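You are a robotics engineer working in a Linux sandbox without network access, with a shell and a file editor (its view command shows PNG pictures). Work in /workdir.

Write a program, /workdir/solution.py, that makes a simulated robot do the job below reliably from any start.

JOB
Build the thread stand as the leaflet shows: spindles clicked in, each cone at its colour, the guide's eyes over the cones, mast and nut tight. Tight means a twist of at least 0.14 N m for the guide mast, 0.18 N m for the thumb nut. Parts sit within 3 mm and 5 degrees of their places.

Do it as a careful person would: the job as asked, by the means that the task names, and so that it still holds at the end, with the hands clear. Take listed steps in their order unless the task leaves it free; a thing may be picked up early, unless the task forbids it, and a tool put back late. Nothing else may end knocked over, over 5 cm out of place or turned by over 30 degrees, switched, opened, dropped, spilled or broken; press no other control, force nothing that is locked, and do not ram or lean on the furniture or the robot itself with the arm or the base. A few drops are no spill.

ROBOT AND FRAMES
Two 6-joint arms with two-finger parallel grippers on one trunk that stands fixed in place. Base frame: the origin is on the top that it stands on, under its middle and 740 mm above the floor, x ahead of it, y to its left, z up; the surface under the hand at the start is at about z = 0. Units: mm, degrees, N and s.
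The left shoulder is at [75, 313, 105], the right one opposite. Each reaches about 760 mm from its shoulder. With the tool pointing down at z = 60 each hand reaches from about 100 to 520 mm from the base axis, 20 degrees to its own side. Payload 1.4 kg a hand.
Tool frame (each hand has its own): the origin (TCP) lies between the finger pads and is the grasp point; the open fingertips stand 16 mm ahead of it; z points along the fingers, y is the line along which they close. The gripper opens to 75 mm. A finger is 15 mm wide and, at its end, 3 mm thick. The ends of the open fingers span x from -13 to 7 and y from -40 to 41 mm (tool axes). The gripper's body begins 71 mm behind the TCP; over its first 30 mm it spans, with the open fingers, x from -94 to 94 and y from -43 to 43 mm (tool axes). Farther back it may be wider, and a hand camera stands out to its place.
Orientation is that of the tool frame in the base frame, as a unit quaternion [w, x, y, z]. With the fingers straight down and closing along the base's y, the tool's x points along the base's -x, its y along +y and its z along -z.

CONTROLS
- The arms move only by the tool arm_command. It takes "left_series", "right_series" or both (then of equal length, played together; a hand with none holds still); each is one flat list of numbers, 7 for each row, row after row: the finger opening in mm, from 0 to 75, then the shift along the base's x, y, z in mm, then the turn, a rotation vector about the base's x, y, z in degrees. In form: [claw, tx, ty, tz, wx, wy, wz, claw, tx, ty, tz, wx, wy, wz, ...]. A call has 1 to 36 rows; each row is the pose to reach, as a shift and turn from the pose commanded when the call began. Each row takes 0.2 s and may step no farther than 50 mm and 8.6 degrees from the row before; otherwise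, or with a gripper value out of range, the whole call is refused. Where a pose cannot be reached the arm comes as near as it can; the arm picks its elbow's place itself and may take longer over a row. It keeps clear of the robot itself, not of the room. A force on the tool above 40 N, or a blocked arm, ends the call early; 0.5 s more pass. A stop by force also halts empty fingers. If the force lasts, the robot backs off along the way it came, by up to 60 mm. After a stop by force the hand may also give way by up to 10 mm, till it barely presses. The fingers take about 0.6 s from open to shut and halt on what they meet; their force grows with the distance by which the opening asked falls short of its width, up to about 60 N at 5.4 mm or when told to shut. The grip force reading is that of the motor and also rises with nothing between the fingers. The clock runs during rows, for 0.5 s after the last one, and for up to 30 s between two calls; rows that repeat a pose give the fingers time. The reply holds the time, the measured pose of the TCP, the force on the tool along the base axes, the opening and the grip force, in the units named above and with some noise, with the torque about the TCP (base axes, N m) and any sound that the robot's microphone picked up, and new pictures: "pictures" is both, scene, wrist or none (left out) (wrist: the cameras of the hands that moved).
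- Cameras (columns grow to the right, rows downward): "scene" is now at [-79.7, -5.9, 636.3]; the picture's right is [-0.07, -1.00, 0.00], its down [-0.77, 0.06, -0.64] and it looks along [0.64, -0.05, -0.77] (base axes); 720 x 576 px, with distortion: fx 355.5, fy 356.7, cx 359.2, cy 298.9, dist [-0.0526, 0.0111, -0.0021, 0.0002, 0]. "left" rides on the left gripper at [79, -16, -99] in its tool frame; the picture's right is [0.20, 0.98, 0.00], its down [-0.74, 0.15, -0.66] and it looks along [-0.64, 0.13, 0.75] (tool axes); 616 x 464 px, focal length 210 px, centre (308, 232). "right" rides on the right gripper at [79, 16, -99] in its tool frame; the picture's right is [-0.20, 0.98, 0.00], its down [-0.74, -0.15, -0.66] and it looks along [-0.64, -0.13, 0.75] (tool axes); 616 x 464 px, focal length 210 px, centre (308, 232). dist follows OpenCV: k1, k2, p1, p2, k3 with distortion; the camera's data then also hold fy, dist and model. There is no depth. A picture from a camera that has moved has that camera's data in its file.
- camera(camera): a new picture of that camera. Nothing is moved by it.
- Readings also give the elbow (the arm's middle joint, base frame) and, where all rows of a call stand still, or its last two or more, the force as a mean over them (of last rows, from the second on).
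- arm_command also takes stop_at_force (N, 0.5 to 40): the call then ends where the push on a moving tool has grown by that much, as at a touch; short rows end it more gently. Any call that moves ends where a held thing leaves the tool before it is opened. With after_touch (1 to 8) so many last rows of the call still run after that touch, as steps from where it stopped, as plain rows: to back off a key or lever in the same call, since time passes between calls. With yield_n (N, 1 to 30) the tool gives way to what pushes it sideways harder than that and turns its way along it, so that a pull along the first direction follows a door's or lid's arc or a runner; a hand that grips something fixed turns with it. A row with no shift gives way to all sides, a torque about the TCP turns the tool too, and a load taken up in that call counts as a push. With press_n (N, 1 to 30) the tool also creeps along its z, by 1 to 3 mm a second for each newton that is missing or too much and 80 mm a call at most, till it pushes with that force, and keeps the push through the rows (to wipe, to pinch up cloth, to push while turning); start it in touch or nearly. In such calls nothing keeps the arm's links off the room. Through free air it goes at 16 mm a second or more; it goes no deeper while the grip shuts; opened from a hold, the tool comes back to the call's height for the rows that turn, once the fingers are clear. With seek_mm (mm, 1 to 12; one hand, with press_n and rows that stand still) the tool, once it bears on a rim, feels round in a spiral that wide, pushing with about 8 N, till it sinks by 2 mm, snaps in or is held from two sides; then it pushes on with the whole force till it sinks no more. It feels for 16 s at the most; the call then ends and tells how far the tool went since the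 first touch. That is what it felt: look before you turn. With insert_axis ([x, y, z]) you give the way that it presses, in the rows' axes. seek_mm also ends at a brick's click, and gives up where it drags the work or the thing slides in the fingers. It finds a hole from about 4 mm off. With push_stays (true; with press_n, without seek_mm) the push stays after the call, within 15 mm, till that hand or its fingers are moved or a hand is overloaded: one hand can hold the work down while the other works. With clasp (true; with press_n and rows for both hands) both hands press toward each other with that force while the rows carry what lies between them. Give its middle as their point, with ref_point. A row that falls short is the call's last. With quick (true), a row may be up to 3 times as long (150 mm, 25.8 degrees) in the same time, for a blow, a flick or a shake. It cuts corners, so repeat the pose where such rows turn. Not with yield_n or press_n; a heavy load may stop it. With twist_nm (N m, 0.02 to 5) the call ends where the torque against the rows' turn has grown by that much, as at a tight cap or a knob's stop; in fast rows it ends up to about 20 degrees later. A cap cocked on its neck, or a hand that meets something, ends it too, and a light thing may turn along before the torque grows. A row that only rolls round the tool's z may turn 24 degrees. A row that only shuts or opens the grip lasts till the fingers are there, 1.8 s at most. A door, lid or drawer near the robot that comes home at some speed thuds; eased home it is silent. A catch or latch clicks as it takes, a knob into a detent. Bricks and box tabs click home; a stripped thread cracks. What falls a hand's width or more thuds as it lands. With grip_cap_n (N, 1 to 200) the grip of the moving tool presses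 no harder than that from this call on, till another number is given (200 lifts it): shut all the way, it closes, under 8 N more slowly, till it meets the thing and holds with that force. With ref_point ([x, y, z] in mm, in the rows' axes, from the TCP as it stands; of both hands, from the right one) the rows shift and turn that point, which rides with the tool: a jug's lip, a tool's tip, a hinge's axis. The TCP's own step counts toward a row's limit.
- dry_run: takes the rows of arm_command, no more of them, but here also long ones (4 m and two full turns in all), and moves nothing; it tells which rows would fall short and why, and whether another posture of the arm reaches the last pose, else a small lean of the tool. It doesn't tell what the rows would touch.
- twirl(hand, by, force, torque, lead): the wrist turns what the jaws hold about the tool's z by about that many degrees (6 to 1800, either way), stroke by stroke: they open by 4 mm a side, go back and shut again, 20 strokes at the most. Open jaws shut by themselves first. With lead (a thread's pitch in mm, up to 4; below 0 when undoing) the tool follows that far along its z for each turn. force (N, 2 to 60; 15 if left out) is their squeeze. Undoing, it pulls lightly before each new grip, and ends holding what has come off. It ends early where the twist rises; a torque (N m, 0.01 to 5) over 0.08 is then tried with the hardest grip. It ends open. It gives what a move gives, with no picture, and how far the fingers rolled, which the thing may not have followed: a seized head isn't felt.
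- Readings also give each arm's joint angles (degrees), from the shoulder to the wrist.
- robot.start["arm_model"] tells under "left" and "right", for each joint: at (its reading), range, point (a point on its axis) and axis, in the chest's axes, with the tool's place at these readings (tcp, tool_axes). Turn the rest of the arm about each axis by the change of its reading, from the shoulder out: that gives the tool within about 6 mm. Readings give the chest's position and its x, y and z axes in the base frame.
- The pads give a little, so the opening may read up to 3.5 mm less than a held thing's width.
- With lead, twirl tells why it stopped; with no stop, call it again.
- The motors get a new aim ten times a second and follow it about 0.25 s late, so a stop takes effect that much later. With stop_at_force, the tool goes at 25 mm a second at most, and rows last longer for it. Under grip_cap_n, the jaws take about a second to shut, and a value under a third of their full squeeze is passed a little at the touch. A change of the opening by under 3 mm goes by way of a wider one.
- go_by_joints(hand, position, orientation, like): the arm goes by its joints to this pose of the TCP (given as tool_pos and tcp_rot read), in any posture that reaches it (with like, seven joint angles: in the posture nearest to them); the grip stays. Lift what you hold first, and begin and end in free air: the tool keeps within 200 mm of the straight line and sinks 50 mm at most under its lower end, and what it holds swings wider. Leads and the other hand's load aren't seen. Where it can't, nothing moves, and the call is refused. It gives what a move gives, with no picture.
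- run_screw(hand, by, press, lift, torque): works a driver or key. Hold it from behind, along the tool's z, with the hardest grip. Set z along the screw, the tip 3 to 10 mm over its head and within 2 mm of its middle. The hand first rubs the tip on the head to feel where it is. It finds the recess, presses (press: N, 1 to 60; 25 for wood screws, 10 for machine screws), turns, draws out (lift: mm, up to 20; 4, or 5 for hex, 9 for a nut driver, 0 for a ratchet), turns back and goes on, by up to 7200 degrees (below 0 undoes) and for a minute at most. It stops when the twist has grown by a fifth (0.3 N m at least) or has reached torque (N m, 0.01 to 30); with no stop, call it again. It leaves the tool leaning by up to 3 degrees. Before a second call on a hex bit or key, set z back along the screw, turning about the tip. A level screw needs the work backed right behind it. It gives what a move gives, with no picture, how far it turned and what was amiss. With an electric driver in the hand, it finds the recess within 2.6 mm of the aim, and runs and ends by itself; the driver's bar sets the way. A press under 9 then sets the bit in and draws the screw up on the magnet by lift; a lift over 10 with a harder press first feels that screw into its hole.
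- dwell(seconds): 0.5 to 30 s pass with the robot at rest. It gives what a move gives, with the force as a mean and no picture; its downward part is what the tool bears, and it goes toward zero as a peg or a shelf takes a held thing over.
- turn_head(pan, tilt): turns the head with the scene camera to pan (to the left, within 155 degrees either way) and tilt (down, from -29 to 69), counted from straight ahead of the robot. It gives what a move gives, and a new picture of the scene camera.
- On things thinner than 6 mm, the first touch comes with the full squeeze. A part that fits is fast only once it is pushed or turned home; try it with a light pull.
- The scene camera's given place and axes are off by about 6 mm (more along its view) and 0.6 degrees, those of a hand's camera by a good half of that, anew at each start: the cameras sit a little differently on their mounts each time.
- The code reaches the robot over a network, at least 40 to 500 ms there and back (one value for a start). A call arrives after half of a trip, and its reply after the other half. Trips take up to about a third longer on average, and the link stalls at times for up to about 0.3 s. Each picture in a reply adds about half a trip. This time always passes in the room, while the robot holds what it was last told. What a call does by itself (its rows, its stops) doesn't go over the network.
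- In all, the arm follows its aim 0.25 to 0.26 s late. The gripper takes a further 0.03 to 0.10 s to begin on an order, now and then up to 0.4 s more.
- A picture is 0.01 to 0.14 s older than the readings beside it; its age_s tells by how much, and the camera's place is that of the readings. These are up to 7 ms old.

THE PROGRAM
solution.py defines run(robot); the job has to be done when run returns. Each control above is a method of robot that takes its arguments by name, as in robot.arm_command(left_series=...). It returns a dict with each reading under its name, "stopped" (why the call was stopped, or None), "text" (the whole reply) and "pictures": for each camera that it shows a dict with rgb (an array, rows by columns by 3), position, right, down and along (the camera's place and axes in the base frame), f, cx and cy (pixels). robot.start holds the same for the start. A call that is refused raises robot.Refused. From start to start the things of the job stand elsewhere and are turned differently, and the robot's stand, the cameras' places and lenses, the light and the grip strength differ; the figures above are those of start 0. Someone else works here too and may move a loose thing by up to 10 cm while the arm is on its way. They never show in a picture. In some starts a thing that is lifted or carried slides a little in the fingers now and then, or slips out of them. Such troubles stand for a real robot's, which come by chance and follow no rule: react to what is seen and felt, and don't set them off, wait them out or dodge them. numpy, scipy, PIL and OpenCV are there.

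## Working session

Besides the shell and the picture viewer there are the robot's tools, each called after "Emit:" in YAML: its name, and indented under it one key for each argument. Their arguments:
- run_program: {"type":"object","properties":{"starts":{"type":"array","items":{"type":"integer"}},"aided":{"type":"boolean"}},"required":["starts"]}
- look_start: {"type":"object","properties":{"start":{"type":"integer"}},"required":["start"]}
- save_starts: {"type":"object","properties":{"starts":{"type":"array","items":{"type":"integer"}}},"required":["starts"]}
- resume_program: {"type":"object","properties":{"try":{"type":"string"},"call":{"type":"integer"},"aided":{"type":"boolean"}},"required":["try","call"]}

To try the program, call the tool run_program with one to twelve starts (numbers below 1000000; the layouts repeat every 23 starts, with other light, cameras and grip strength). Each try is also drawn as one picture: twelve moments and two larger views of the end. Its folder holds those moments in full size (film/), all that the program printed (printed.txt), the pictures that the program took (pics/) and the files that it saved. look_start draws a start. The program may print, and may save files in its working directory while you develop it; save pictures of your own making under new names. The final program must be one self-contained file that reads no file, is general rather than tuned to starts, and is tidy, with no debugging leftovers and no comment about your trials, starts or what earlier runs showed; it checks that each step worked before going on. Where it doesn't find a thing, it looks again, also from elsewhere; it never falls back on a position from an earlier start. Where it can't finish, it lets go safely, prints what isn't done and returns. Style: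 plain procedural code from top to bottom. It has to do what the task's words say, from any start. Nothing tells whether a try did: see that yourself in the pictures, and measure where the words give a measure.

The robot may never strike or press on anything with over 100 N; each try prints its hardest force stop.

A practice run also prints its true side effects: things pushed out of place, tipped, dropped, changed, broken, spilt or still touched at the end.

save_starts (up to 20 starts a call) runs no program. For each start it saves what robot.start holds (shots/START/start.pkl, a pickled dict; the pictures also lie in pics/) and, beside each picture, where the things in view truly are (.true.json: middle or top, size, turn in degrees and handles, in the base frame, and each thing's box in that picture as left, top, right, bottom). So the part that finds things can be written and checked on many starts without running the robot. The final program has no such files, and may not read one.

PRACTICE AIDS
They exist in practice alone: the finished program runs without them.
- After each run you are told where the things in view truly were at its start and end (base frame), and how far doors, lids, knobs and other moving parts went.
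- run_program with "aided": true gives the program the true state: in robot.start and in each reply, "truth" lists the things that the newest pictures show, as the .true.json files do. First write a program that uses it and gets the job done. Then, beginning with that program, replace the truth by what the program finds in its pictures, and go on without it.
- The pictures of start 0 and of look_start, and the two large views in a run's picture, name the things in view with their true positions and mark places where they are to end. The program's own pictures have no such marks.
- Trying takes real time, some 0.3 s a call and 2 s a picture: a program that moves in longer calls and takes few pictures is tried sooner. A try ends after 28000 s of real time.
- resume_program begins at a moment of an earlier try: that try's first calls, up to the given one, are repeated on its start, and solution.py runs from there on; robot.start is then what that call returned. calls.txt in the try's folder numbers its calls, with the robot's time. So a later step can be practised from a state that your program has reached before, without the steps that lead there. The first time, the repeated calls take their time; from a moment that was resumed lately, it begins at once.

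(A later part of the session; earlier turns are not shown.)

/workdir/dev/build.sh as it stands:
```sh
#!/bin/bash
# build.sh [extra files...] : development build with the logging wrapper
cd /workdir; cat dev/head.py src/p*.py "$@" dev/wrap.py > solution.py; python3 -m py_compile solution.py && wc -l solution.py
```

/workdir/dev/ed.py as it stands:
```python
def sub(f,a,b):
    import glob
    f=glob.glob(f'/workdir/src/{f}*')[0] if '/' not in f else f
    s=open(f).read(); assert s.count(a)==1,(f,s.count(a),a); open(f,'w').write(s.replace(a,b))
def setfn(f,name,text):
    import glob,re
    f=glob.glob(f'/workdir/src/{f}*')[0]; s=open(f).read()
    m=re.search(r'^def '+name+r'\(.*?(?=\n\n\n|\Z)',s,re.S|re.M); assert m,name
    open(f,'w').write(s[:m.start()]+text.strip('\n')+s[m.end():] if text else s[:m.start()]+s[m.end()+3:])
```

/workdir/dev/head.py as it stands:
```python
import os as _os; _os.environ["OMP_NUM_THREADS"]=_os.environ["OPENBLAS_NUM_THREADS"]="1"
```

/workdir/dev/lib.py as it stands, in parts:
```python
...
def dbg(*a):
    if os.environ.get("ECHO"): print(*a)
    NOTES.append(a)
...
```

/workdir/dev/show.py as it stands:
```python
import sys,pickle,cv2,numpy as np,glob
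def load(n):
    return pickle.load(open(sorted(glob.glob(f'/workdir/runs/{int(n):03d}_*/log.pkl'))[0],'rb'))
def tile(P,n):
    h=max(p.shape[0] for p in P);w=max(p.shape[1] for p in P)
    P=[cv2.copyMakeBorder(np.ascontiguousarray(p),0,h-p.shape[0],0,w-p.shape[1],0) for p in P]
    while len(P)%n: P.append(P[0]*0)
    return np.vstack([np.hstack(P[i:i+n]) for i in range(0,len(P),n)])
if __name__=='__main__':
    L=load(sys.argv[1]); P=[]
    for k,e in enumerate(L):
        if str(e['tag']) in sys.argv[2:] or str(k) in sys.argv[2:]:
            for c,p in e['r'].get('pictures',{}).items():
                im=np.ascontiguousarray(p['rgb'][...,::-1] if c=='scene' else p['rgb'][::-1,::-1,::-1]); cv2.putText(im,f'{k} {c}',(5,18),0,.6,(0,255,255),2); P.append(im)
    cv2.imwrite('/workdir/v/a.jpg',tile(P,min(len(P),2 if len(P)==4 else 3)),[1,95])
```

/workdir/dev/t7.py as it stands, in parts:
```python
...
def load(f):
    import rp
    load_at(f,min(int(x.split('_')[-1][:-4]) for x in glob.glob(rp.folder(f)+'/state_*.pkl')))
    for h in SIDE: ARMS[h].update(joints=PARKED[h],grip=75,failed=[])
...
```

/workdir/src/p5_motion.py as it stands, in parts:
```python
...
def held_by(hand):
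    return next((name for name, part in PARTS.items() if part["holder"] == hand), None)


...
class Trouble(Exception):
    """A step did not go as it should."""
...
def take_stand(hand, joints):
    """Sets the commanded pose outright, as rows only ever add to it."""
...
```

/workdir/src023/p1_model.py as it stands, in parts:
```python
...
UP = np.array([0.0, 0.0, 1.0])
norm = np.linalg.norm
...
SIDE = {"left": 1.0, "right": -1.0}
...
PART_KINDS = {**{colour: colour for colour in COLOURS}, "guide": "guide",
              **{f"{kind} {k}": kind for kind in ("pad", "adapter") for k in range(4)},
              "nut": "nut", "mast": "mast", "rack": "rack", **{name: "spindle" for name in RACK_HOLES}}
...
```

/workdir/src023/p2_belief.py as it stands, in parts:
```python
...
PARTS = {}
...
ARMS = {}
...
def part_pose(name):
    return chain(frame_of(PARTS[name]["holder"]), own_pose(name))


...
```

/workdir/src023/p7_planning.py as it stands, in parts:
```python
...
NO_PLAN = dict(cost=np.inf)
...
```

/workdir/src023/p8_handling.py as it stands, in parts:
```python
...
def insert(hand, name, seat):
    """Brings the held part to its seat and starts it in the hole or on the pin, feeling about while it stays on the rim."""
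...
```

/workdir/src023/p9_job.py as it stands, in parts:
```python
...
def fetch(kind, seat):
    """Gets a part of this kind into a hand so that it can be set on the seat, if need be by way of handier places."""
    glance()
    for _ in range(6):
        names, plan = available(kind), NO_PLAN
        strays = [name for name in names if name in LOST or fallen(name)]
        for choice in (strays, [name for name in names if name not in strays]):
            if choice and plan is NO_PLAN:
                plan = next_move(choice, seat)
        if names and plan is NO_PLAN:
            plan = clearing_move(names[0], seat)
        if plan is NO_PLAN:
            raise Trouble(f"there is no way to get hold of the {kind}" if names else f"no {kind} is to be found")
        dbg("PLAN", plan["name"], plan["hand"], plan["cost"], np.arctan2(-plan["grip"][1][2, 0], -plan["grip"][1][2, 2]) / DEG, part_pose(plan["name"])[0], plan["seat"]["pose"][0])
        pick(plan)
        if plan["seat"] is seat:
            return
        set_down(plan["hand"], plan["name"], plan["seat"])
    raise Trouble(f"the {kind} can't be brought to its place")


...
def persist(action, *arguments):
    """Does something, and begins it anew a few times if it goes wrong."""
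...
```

```bash
cd /workdir; n=$(grep -n "rack came up" runs/023_start172/dbg.txt | head -1 | cut -d: -f1); sed -n "$((n-22)),$((n+30))p" runs/023_start172/dbg.txt | cut -c1-200; cat dev/drop.py
```

```text
[238]   seen at [-0.22  0.26 -8.37] 0.26
[240] TEXT heard: snap
[240]   press 6 [-1.7  1.5  8.6] [-1.49 -0.23 -4.71]
[244]   look left plate:Y(0.99/0.65/0.4/0.7) spindle 2:Y(0.88/0.71/0.9/0.5)
[244] PLACED spindle 2 2 [ 0.02  0.06 -0.36] 0.05 29.79
[244] STATE spindle [-56. -56. -11.]
[244] STATE spindle [-56.  56. -11.]
[245]   glance []
[245] PLAN spindle 3 left 0.34 40.00 [456.04 249.2    9.11] [-56.  56. -11.]
[245]   travel left 280 16.60
[248]   look left rack:Y(0.58/0.48/0.7/0.6) spindle 3:Y(0.78/0.62/0.9/1.9) adapter 1:Y pad 2:Y
[250]   look left spindle 3:Y(0.79/0.60/0.9/1.1)
[250]    miss [ 0.92 -1.35 -4.73] [ 0.33  0.45 -0.41]
[251]    miss [-2.36  0.63 -1.39] [0.55 0.32 0.41]
[252]    miss [-1.13 -0.04 -0.62] [ 0.38 -0.    0.52]
[253]    miss [-0.12 -0.08 -0.1 ] [ 0.33 -0.3   0.51]
[254] gap 10.70 [-0.13  0.03 -0.2 ]
[254]   draw 0.44 [-0.05  0.43 -0.16]
[256]   look left spindle 3:Y(0.73/0.50/0.7/1.3)
[256]   held 10.60 0 [-2.19  0.56  0.81 -0.48 -0.92  0.03]
[256]   rack 0.79/0.72/0.8/3.1 SLID
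[256]   drawn 2.31 [-3.88 -1.1  10.68  3.5  -8.57  0.84] 0
[257] TROUBLE the rack came up with the spindle
[257] STATE spindle [-56.  56. -11.]
[260]   glance []
[260]   travel left 200 21.89
[263]   look scene plate:Y pad 0:Y adapter 0:Y adapter 3:Y guide:Y pad 1:Y pad 3:Y blue:Y green:Y nut:Y adapter 2:Y adapter 1:Y pad 2:Y yellow:Y red:Y spindle 2:Y mast:Y spindle 1:Y spindle 0:Y rack:Y
[264]   glance []
[264] PLAN spindle 3 left 0.33 40.00 [448.87 249.64   9.  ] [-56.  56. -11.]
[264]   travel left 200 21.13
[267]   look left rack:Y(0.59/0.54/0.7/1.0) spindle 3:Y(0.79/0.63/0.9/0.8) adapter 1:Y pad 2:Y
[269]   look left spindle 3:Y(0.91/0.70/0.9/1.4)
[269]    miss [ 2.7  -0.09 -1.41] [-0.26 -0.15  0.46]
[270]    miss [-0.31  0.47 -2.07] [0.03 0.24 0.06]
[271]    miss [-0.13  0.15  1.5 ] [-0.21 -0.24 -0.06]
[272]    miss [-0.5   0.17  0.37] [-0.2  -0.1  -0.06]
[273] gap 10.60 [-0.51  0.21  0.37]
[273]   draw 0.46 [-0.12  0.    0.07]
[275]   look left spindle 3:Y(0.85/0.61/0.7/1.0)
[275]   held 10.60 0 [-1.11 -0.12  0.97  0.29 -0.99  0.07]
[275]   rack 0.49/0.61/0.8/1.9
[275]   drawn 25.02 [-0.15  0.11  0.   -0.   -0.03 -0.32] 0
[275]   travel left 160 8.00
[278]   look left spindle 3:Y(0.90/0.73/0.7/0.8) plate:Y(0.93/0.73/0.7/0.4)
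[278]   held 10.60 0 [ 0.12  0.01 -0.26  0.01  0.13 -0.06]
[280]   look left spindle 3:Y(0.85/0.68/0.7/0.2) plate:Y(0.92/0.71/0.6/0.1)
[280]   held 10.40 0 [ 0.08  0.02 -0.02 -0.01  0.06  0.01]
[280]   aim [0. 0.] [0. 0.]
[280]    miss [ 1.75 -2.93  0.46] [-0.5  -0.11 -0.24]
[281]    miss [-0.08  0.63 -0.6 ] [-0.05  0.06 -0.37]
[282]    miss [-0.1   0.47 -0.5 ] [-0.08  0.08 -0.28]
[283]   lowered [ 0.4   0.01 -7.83] [-0.5  0.4 -0.2]
[284]   look left spindle 3:Y(0.90/0.72/0.6/0.4) plate:Y(0.90/0.69/0.6/0.6)


# ---- development only: opens the fingers on the way now and then, to practise picking things up again
_H = {}
_play, _leaflet, _install, _run0 = play, leaflet, install, run
def play(hand, commands, **options):
    name = held_by(hand)
    f, who = _sys._getframe(1), []
    while f: who.append(f.f_code.co_name); f = f.f_back
    kind = PART_KINDS.get(name)
    when = "travel" if "bring_over" in who else "lift" if who[:3] == ["follow", "shift", "pick"] else None
    if name and when and _H.get("next") == when and kind == _H["kind"]:
        _H["next"] = None
        row = int(_H["rng"].uniform(0.15, 0.85) * (len(commands) - 3)) + 1
        _play(hand, commands[:row])
        dbg("DROPPING", name, when, part_pose(name)[0])
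        ARMS[hand]["grip"] = min(ARMS[hand]["width"] + 5, 75)
        _play(hand, [commands[row - 1]] * 3)
        ARMS[hand]["grip"] = 0
        if when == "lift": ARMS[hand]["grip"] = min(ARMS[hand]["width"] + 5, 75); _play(hand, commands[row:]); ARMS[hand]["grip"] = 0
        raise Trouble("practice drop")
    return _play(hand, commands, **options)
def leaflet():
    steps = _leaflet()
    return steps if _H["full"] else [([seats[k] for k in _H["two"]] if len(seats) > 1 else seats, fasten) for seats, fasten in steps]
def install(kind, seat, fasten):
    if seat.get("given up"): return
    if not seat.get("begun"):
        chance = dict(mast=0, spindle=0, pad=0.05, adapter=0.25, guide=1, nut=1).get(kind, 0.4) if _H["full"] else dict(pad=0.5).get(kind, 1)
        _H.update(kind=kind, next=None if _H["rng"].random() > chance else "lift" if kind != "spindle" and _H["rng"].random() < 0.2 else "travel")
    seat["begun"] = True
    _H["limit"] = len(_LOG) + 330
    try: _install(kind, seat, fasten)
    except (Trouble, TimeoutError) as trouble:
        dbg("GAVE UP", kind, trouble); print("GAVE UP", kind, trouble); seat["given up"] = True
        if kind in ("mast", "spindle", "guide"): raise Trouble("gave up")
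        _H["limit"] += 100; persist(free_hands, kind, seat)
_recover = recover
def recover(*a, **k):
    if len(_LOG) > _H["limit"]: raise TimeoutError("too many calls")
    _recover(*a, **k)
def run(robot):
    seed = int(robot.start["pictures"]["scene"]["rgb"].astype(np.int64).sum())
    _H.update(rng=np.random.default_rng(seed), full=seed % 2 == 0)
    _H["two"] = _H["rng"].permutation(4)[:2]
    print("full" if _H["full"] else "reduced")
    _run0(robot)
```

```bash
cd /workdir/dev; export OMP_NUM_THREADS=1 OPENBLAS_NUM_THREADS=1; cat cones.py; echo ----; cat cones2.py; echo ----; sed -n 612,640p ../runs/023_start177/dbg.txt | cut -c1-180;  sed -n 692,745p ../runs/023_start165/dbg.txt | cut -c1-180
```

```text
exec(open('lib.py').read())
import re
T={115:"0 1 1 0 1 1 -1 -2",117:"-1 -1 0 1 0 0 -1 -1",118:"-2 2 0 -1 0 0 0 0",124:"0 2 -1 -1 0 2 -1 -1",126:"0 -1 -1 -2 0 0 -1 -1",127:"0 0 0 -1 -1 2 -2 0",133:"0 2 0 0 0 0 0 -1",134:"-1 2 -1 -1 1 1 1 1",135:"-1 -1 -1 -1 -1 -2 -2 -2",136:"0 0 -1 -2 1 0 1 0",137:"-1 -1 -1 -1 -1 0 -1 0"}
E=[]
for s,t in T.items():
    t=np.array(t.split(),float).reshape(4,2); load_at(f'21:{s}',9999); A=part_pose('plate')[1][:2,:2]; txt=open(f'/workdir/runs/021_start{s}/dbg.txt').read()
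    for c,tt in zip(('red','blue','yellow','green'),t):
        P=[(int(m[0]),int(m[1]),A@np.array(m[2].split(),float)[:2]) for m in re.findall(r'\[(\d+)\] PLACED '+c+r' (\d) \[(.*?)\]',txt)]
        first=[p for p in P if p[1]==2][-1]; cam=next(iter(LOG[first[0]]['r']['pictures'])); d=part_pose(c)[0][:2]-LOG[first[0]]['r']['pictures'][cam]['position'][:2]; d/=norm(d); B=np.array([d,[-d[1],d[0]]])
        down=np.array([m for m in re.findall(r'\[(\d+)\] +down \[(.*?)\]',txt) if int(m[0])<first[0]][-1][1].split(),float)[:2]
        end=A@(middle_of(c,own_pose(c))-HOLES[PARTS['plate']['colours'].index(c)])[:2]
        print(s,c[:3],cam[0],'true',tt,'| along/across: true',B@tt,'down',B@down,'first',B@first[2],'last',B@P[-1][2],P[-1][1],'end',B@end); E.append([B@tt,B@(tt-down),B@(tt-first[2]),B@(tt-P[-1][2]),B@(tt-end),tt-end])
E=np.array(E); print(E.mean(0).ravel(),E.std(0).ravel())
----
exec(open('lib.py').read())
import re,copy,collections
exec([l for l in open('cones.py') if l.startswith('T=')][0])
def shape(a,b,c,d):
    for colour in COLOURS:
        SHAPES[colour]=[solid("grey", [(0, 0), (27.6+a, 0), (27.2+a, 8), (0, 8)], 0.8), solid(colour, [(0, 8), (27.2+a, 8), (20.4+b, 95), (0, 95)], 1),
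            solid("grey", [(0, 95), (13+c, 95), (11.9+c, 105), (8.85+d, 105), (8.85+d, 95)], 0.6, creases=(3,))]
        FRUSTA[colour]=frusta_of(SHAPES[colour])
V=eval(sys.argv[1]); E=collections.defaultdict(list)
for s,t in T.items():
    t=np.array(t.split(),float).reshape(4,2); txt=open(f'/workdir/runs/021_start{s}/dbg.txt').read()
    for c,tt in zip(('red','blue','yellow','green'),t):
        i=[int(m) for m in re.findall(r'\[(\d+)\] PLACED '+c+r' 2',txt)][-1]
        nxt=min(k for k in (int(x.split('_')[-1][:-4]) for x in glob.glob(f'/workdir/runs/021_start{s}/state_*.pkl')) if k>=i)
        load_at(f'21:{s}',nxt); AT=i-2; v=view_at(i); cam=v['camera']; S=copy.deepcopy(BELIEF); A=part_pose('plate')[1][:2,:2]; h=HOLES[PARTS['plate']['colours'].index(c)]
        d=part_pose(c)[0][:2]-camera_pose(v)[0][:2]; d/=norm(d); B=np.array([d,[-d[1],d[0]]])
        for var in V:
            shape(*var); BELIEF.update(copy.deepcopy(S)); set_part(c,c,(h+10*UP,np.eye(3)),pose_spread(2,3,1,3) if not os.environ.get('FLAT') else pose_spread(2,.2,.2,3),'plate')
            measure(v,'plate'); measure(v,c)
            E[var].append([*B@(tt-A@(middle_of(c,own_pose(c))-h)[:2]),own_pose(c)[0][2]-10,(B@A@own_pose(c)[1][:2,2])[0]/DEG])
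for var in V:
    e=np.array(E[var]); print(var,'mean',e.mean(0),'sd',e.std(0),'by colour',e[:,0].reshape(-1,4).mean(0),'by start',e[:,0].reshape(-1,4).mean(1))
----
[571] PLACED red 2 [-0.77 -0.61  0.04] 0.76 -44.60
[571]   travel right 200 21.54
[574]   travel left 320 5.17
[578]   look left plate:?() red:Y(0.97/0.68/0.9/0.2) blue:Y pad 3:Y pad 0:Y mast:Y
[578] PLACED red 3 [-1.43 -0.68  0.15] 0.73 -44.58
[578]   travel left 240 12.02
[581]   look left plate:Y(0.95/0.83/0.4/0.5) red:Y(0.89/0.60/1.0/1.8) pad 3:Y adapter 3:Y pad 1:Y spindle 2:Y mast:Y
[581] PLACED red 4 [-1.59 -0.66 -0.07] 0.48 -44.82
[581] STATE red [56. 56. 10.]
[581] REGRASP red left 1.04
[581]   travel left 240 14.59
[584]   look left plate:?() red:Y(0.94/0.68/0.7/1.8) blue:Y spindle 2:Y mast:Y
[586]   look left red:Y(0.70/0.50/0.9/1.6)
[586]    miss [ 0.39  0.1  -1.67] [-0.32 -0.2  -0.34]
[587]    miss [ 0.39 -0.72  0.9 ] [-0.62 -0.38 -0.1 ]
[588]    miss [ 0.32 -0.6   0.74] [-0.54 -0.43 -0.05]
[589] gap 43.50 [-0.14 -0.52  0.65]
[591]   look left red:Y(0.85/0.56/0.9/1.3) plate:Y(0.88/0.76/0.2/1.5)
[591]   held 43.50 0 [-1.05  0.82  1.33 -1.67 -0.88 -0.64]
[591]    miss [1.02 0.09 0.82] [0.56 1.06 0.  ]
[592]    miss [-0.72 -0.16  1.66] [ 0.61  0.57 -1.04]
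[593]    miss [-0.39  0.12  1.65] [ 0.62  0.5  -1.17]
[594]    miss [0.15 0.48 1.68] [ 0.71  0.06 -1.83]
[595]    miss [-1.08 -0.66  1.55] [ 0.72 -0.03 -2.51]
[596]   down [0.51 0.27 0.62] [ 2.3 -1.1 -1.5]
[599]   look left plate:?() red:Y(0.95/0.70/0.7/1.0) spindle 2:Y
[599] PLACED red 2 [-1.68  1.37 -0.12] 0.33 -40.24
[599]   travel left 240 4.97
[602]   look left plate:?() red:Y(0.96/0.71/1.0/1.7) blue:Y pad 3:Y pad 0:Y mast:Y
[621]   travel left 240 3.76
[624]   look left plate:?() green:Y(0.94/0.64/0.7/0.9)
[624] PLACED green 4 [-0.49 -1.52 -0.45] 0.49 13.67
[624] STATE green [-56. -56.  10.]
[624] STATE red [56. 56. 10.]
[624] STATE blue [ 56. -56.  10.]
[624] STATE green [-56. -56.  10.]
[624] REGRASP green right 0.36
[624]   travel left 0 12.63
[626]   travel right 200 14.36
[630]   look right plate:Y(0.95/0.58/0.3/0.5) green:Y(0.87/0.66/0.7/1.1) blue:Y pad 0:Y mast:Y
[632]   look right green:Y(0.80/0.47/0.8/1.5)
[632]    miss [ 0.69 -0.9   2.71] [ 0.43 -0.28  0.06]
[633]    miss [-0.44  0.54 -1.27] [0.48 0.07 0.43]
[634]    miss [-0.59 -0.1  -0.6 ] [0.18 0.11 0.39]
[635] gap 42.40 [-0.66 -0.15 -0.69]
[637]   look right green:Y(0.84/0.51/0.8/1.5) plate:Y(0.92/0.37/0.3/0.6)
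[637]   held 42.40 0 [-0.29  0.45  0.57 -0.3   0.37  0.17]
[637]    miss [0.24 1.11 1.75] [ 0.5  -0.32 -0.  ]
[638]    miss [-0.49  0.49  1.26] [ 0.48 -0.21  0.05]
[639]    miss [-0.12  0.49  1.24] [ 0.45 -0.37  0.1 ]
[640]    miss [-0.09  0.5   1.2 ] [ 0.43 -0.37  0.11]
[640]   down [ 0.09 -0.5   0.8 ] [0.4 3.1 0.6]
[643]   look right plate:Y(0.95/0.54/0.3/0.3) green:Y(0.88/0.66/0.8/0.9)
[643] PLACED green 2 [-0.71 -1.17 -0.58] 0.46 13.47
[643]   travel right 200 14.22
[646]   travel left 240 8.62
[649]   look left plate:Y(0.99/0.86/0.5/0.2) green:Y(0.91/0.65/0.9/1.4) pad 3:Y
[649] PLACED green 3 [-0.57 -1.61 -0.47] 0.58 13.50
[649]   travel left 240 3.79
[652]   look left plate:?() green:Y(0.94/0.64/0.7/0.5)
[652] PLACED green 4 [-0.57 -1.62 -0.54] 0.51 13.47
[652] STATE green [-56. -56.  10.]
[652] REGRASP green right 0.36
[652]   travel left 0 11.97
[654]   travel right 200 14.79
[658]   look right plate:Y(0.97/0.53/0.3/0.4) green:Y(0.88/0.62/0.8/0.9) blue:Y pad 0:Y mast:Y
[660]   look right green:Y(0.86/0.49/0.8/2.1)
[660]    miss [0.17 2.54 1.48] [ 0.6  -0.2   0.25]
[661]    miss [-0.6  -0.17 -0.89] [-0.08  0.01  0.15]
[662] gap 42.60 [-0.68 -0.3  -1.11]
[664]   look right green:Y(0.85/0.36/0.7/0.8) plate:Y(0.90/0.36/0.3/0.5)
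[664]   held 42.60 0 [ 1.24  0.45 -2.2  -0.22  1.84  0.16]
[664]    miss [1.59 3.67 2.02] [ 2.03 -0.94 -0.02]
[665]    miss [0.58 2.53 2.08] [ 1.89 -0.76 -0.15]
[666]    miss [0.15 1.42 1.42] [ 1.63 -0.73 -0.11]
[667]    miss [-0.42  0.1   0.52] [ 1.34 -0.7  -0.08]
[667]   down [ 0.42 -0.1   1.48] [0.5 0.6 0.2]
[670]   look right plate:Y(0.96/0.56/0.3/0.2) green:Y(0.89/0.66/0.7/0.7)
[670] PLACED green 2 [ 0.28  1.31 -0.3 ] 0.16 13.45
[670]   travel right 200 13.92
[673]   travel left 240 8.52
[676]   look left plate:Y(0.99/0.86/0.5/0.2) green:Y(0.94/0.66/0.9/1.5) pad 3:Y
[676] PLACED green 3 [ 0.47  1.15 -0.26] 0.40 13.42
```

```bash
cd /workdir/dev; export OMP_NUM_THREADS=1 OPENBLAS_NUM_THREADS=1; cat > /tmp/r4.py <<'E'
exec(open('lib.py').read())
import re
for d in sorted(glob.glob('../runs/01[4-9]_*')+glob.glob('../runs/02[0-3]_*')):
    if not os.path.exists(d+'/log.pkl'): continue
    L=pickle.load(open(d+'/log.pkl','rb')); txt=open(d+'/dbg.txt').read() if os.path.exists(d+'/dbg.txt') else ''
    for i,e in enumerate(L):
        if e['r'] and 'left the tool' in (e['r'].get('stopped') or ''):
            h='left' if 'left_series' in e['args'] else 'right'; s=np.array(e['args'][h+'_series']).reshape(-1,7)
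            plan=[m for m in re.findall(r'\[(\d+)\] (?:PLAN|REGRASP) (\S+)',txt) if int(m[0])<i]
            row=int(re.search(r'row (\d+)',e['r']['stopped'])[1]); v=norm(s[row-1,1:4]-s[max(row-2,0),1:4])*5
            print(d[8:],i,plan[-1][1] if plan else '',e['who'][-5:-2],row,'/',len(s),'v',round(v),np.round(e['r'][h+'_tool_pos']))
E
python3 /tmp/r4.py
```

```text
017_start52 509 yellow ['pick', 'shift', 'follow'] 9 / 9 v 56 [ 477. -224.  140.]
017_start52 612 guide ['bring_over', 'travel', 'follow'] 11 / 20 v 225 [182. -24. 295.]
017_start63 333 pad ['bring_over', 'travel', 'follow'] 25 / 36 v 100 [249. 389. 300.]
017_start63 353 pad ['bring_over', 'travel', 'follow'] 15 / 26 v 224 [347. 258. 284.]
017_start63 649 nut ['bring_over', 'travel', 'follow'] 10 / 24 v 213 [ 328. -247.  290.]
017_start63 676 nut ['bring_over', 'travel', 'follow'] 8 / 12 v 46 [ 307. -279.   62.]
018_start53 224 spindle ['insert', 'shift', 'follow'] 6 / 6 v 50 [298.   8. 110.]
018_start59 56 mast ['pick', 'shift', 'follow'] 9 / 9 v 23 [ 101. -137.  234.]
018_start63 479 red ['bring_over', 'travel', 'follow'] 11 / 32 v 103 [ 605. -159.  336.]
018_start84 473 yellow ['pick', 'shift', 'follow'] 9 / 9 v 48 [ 472. -146.  142.]
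018_start84 612 nut ['bring_over', 'travel', 'follow'] 24 / 34 v 74 [279. 166. 274.]
018_start85 1009 guide ['bring_over', 'travel', 'follow'] 9 / 26 v 73 [ 344. -233.  272.]
020_start114 601 blue ['travel', 'follow', 'play'] 10 / 20 v 198 [ 375. -143.  280.]
020_start92 1084 yellow ['travel', 'follow', 'play'] 15 / 24 v 132 [317. 241. 217.]
021_start115 347 pad ['pick', 'shift', 'follow'] 7 / 7 v 93 [274. 233.  64.]
021_start117 656 nut ['bring_over', 'travel', 'follow'] 9 / 24 v 125 [ 335. -302.  281.]
021_start134 593 nut ['pick', 'shift', 'follow'] 7 / 7 v 71 [ 293. -138.   68.]
022_start140 931 nut ['travel', 'follow', 'play'] 18 / 24 v 156 [343.  48. 282.]
022_start143 1285 blue ['travel', 'follow', 'play'] 11 / 22 v 162 [ 431. -246.  247.]
022_start143 1678 yellow ['shift', 'follow', 'play'] 9 / 9 v 64 [ 453. -284.   82.]
022_start144 45 mast ['travel', 'follow', 'play'] 16 / 19 v 15 [254. 159. 216.]
022_start144 285 mast ['travel', 'follow', 'play'] 10 / 14 v 54 [240. 153. 238.]
022_start148 257 spindle ['travel', 'follow', 'play'] 19 / 19 v 63 [416.  20. 103.]
022_start148 1609 guide ['travel', 'follow', 'play'] 8 / 8 v 223 [ 384. -188.  275.]
022_start155 94 mast ['travel', 'follow', 'play'] 22 / 22 v 21 [354. 100. 209.]
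023_start172 439 adapter ['bring_over', 'travel', 'follow'] 10 / 23 v 137 [480. 246. 192.]
023_start172 700 yellow ['pick', 'shift', 'follow'] 9 / 9 v 65 [ 515. -410.  139.]
023_start176 59 mast ['pick', 'shift', 'follow'] 9 / 9 v 14 [ 68. -77. 222.]
023_start176 329 spindle ['bring_over', 'travel', 'follow'] 24 / 27 v 16 [239. 195. 126.]
```

```bash
cd /workdir/dev; export OMP_NUM_THREADS=1 OPENBLAS_NUM_THREADS=1; cat > /tmp/e2.py <<'E'
import sys; sys.path.insert(0,'/workdir/dev')
from ed import *
sub('p9','''        if plan is NO_PLAN:
            raise Trouble(f"there is no way to get hold of the {kind}" if names''','''        if plan is NO_PLAN:
            for name in strays:
                PARTS[name]["unsure"] = True
            raise Trouble(f"there is no way to get hold of the {kind}" if names''')
E
python3 /tmp/e2.py
cat > drop2.py <<'E'


# ---- development only: opens the fingers in mid-motion now and then, to practise picking things up again
_H = {}
_act, _leaflet, _install, _run0 = act, leaflet, install, run
def act(control, **arguments):
    hand = next((h for h in SIDE if h + "_series" in arguments), None)
    name = held_by(hand) if hand else None
    f, who = _sys._getframe(1), []
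    while f: who.append(f.f_code.co_name); f = f.f_back
    if name and "bring_over" in who and _H.get("next") and PART_KINDS[name] == _H["kind"] and len(arguments[hand + "_series"]) > 70:
        _H["next"] = None
        rows = np.reshape(arguments[hand + "_series"], (-1, 7))
        row = int(_H["rng"].uniform(0.2, 0.9) * (len(rows) - 3)) + 1
        rows[row:, 0] = min(ARMS[hand]["width"] + 6, 75)
        _act(control, **{hand + "_series": [float(x) for x in rows[:row + 3].ravel()]})
        dbg("DROPPING", name, row, len(rows), part_pose(name)[0])
        take_stand(hand, ARMS[hand]["joints"])
        raise Trouble("practice drop of " + name)
    return _act(control, **arguments)
def leaflet():
    return [([seats[k] for k in _H["two"]] if len(seats) > 1 else seats, fasten) for seats, fasten in _leaflet()]
def install(kind, seat, fasten):
    if seat.get("given up"): return
    if not seat.get("begun"):
        _H.update(kind=kind, next=_H["rng"].random() < dict(mast=0.3, spindle=0.7, pad=0.15, adapter=0.3, guide=0.5, nut=1).get(kind, 0.8) * (0.7 if len(_H["two"]) > 1 and kind not in ("nut", "guide") else 1))
    seat["begun"] = True
    _H["limit"] = len(_LOG) + 300
    try: _install(kind, seat, fasten)
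    except (Trouble, TimeoutError) as trouble:
        dbg("GAVE UP", kind, trouble); print("GAVE UP", kind, trouble); seat["given up"] = True
        if kind in ("mast", "spindle", "guide"): raise Trouble("gave up")
        _H["limit"] += 100; persist(free_hands, kind, seat)
_recover = recover
def recover(*a, **k):
    if len(_LOG) > _H["limit"]: raise TimeoutError("too many calls")
    _recover(*a, **k)
def run(robot):
    seed = int(robot.start["pictures"]["scene"]["rgb"].astype(np.int64).sum())
    _H.update(rng=np.random.default_rng(seed))
    _H["two"] = _H["rng"].permutation(4)[:1 + seed % 2]
    print("seats", _H["two"])
    _run0(robot)
E
sed -i 's/^_CAP = .*/_CAP = 4300/' wrap.py; cd ..; rm -rf src024; cp -r src src024; dev/build.sh dev/drop2.py
```

```text
2539 solution.py
```

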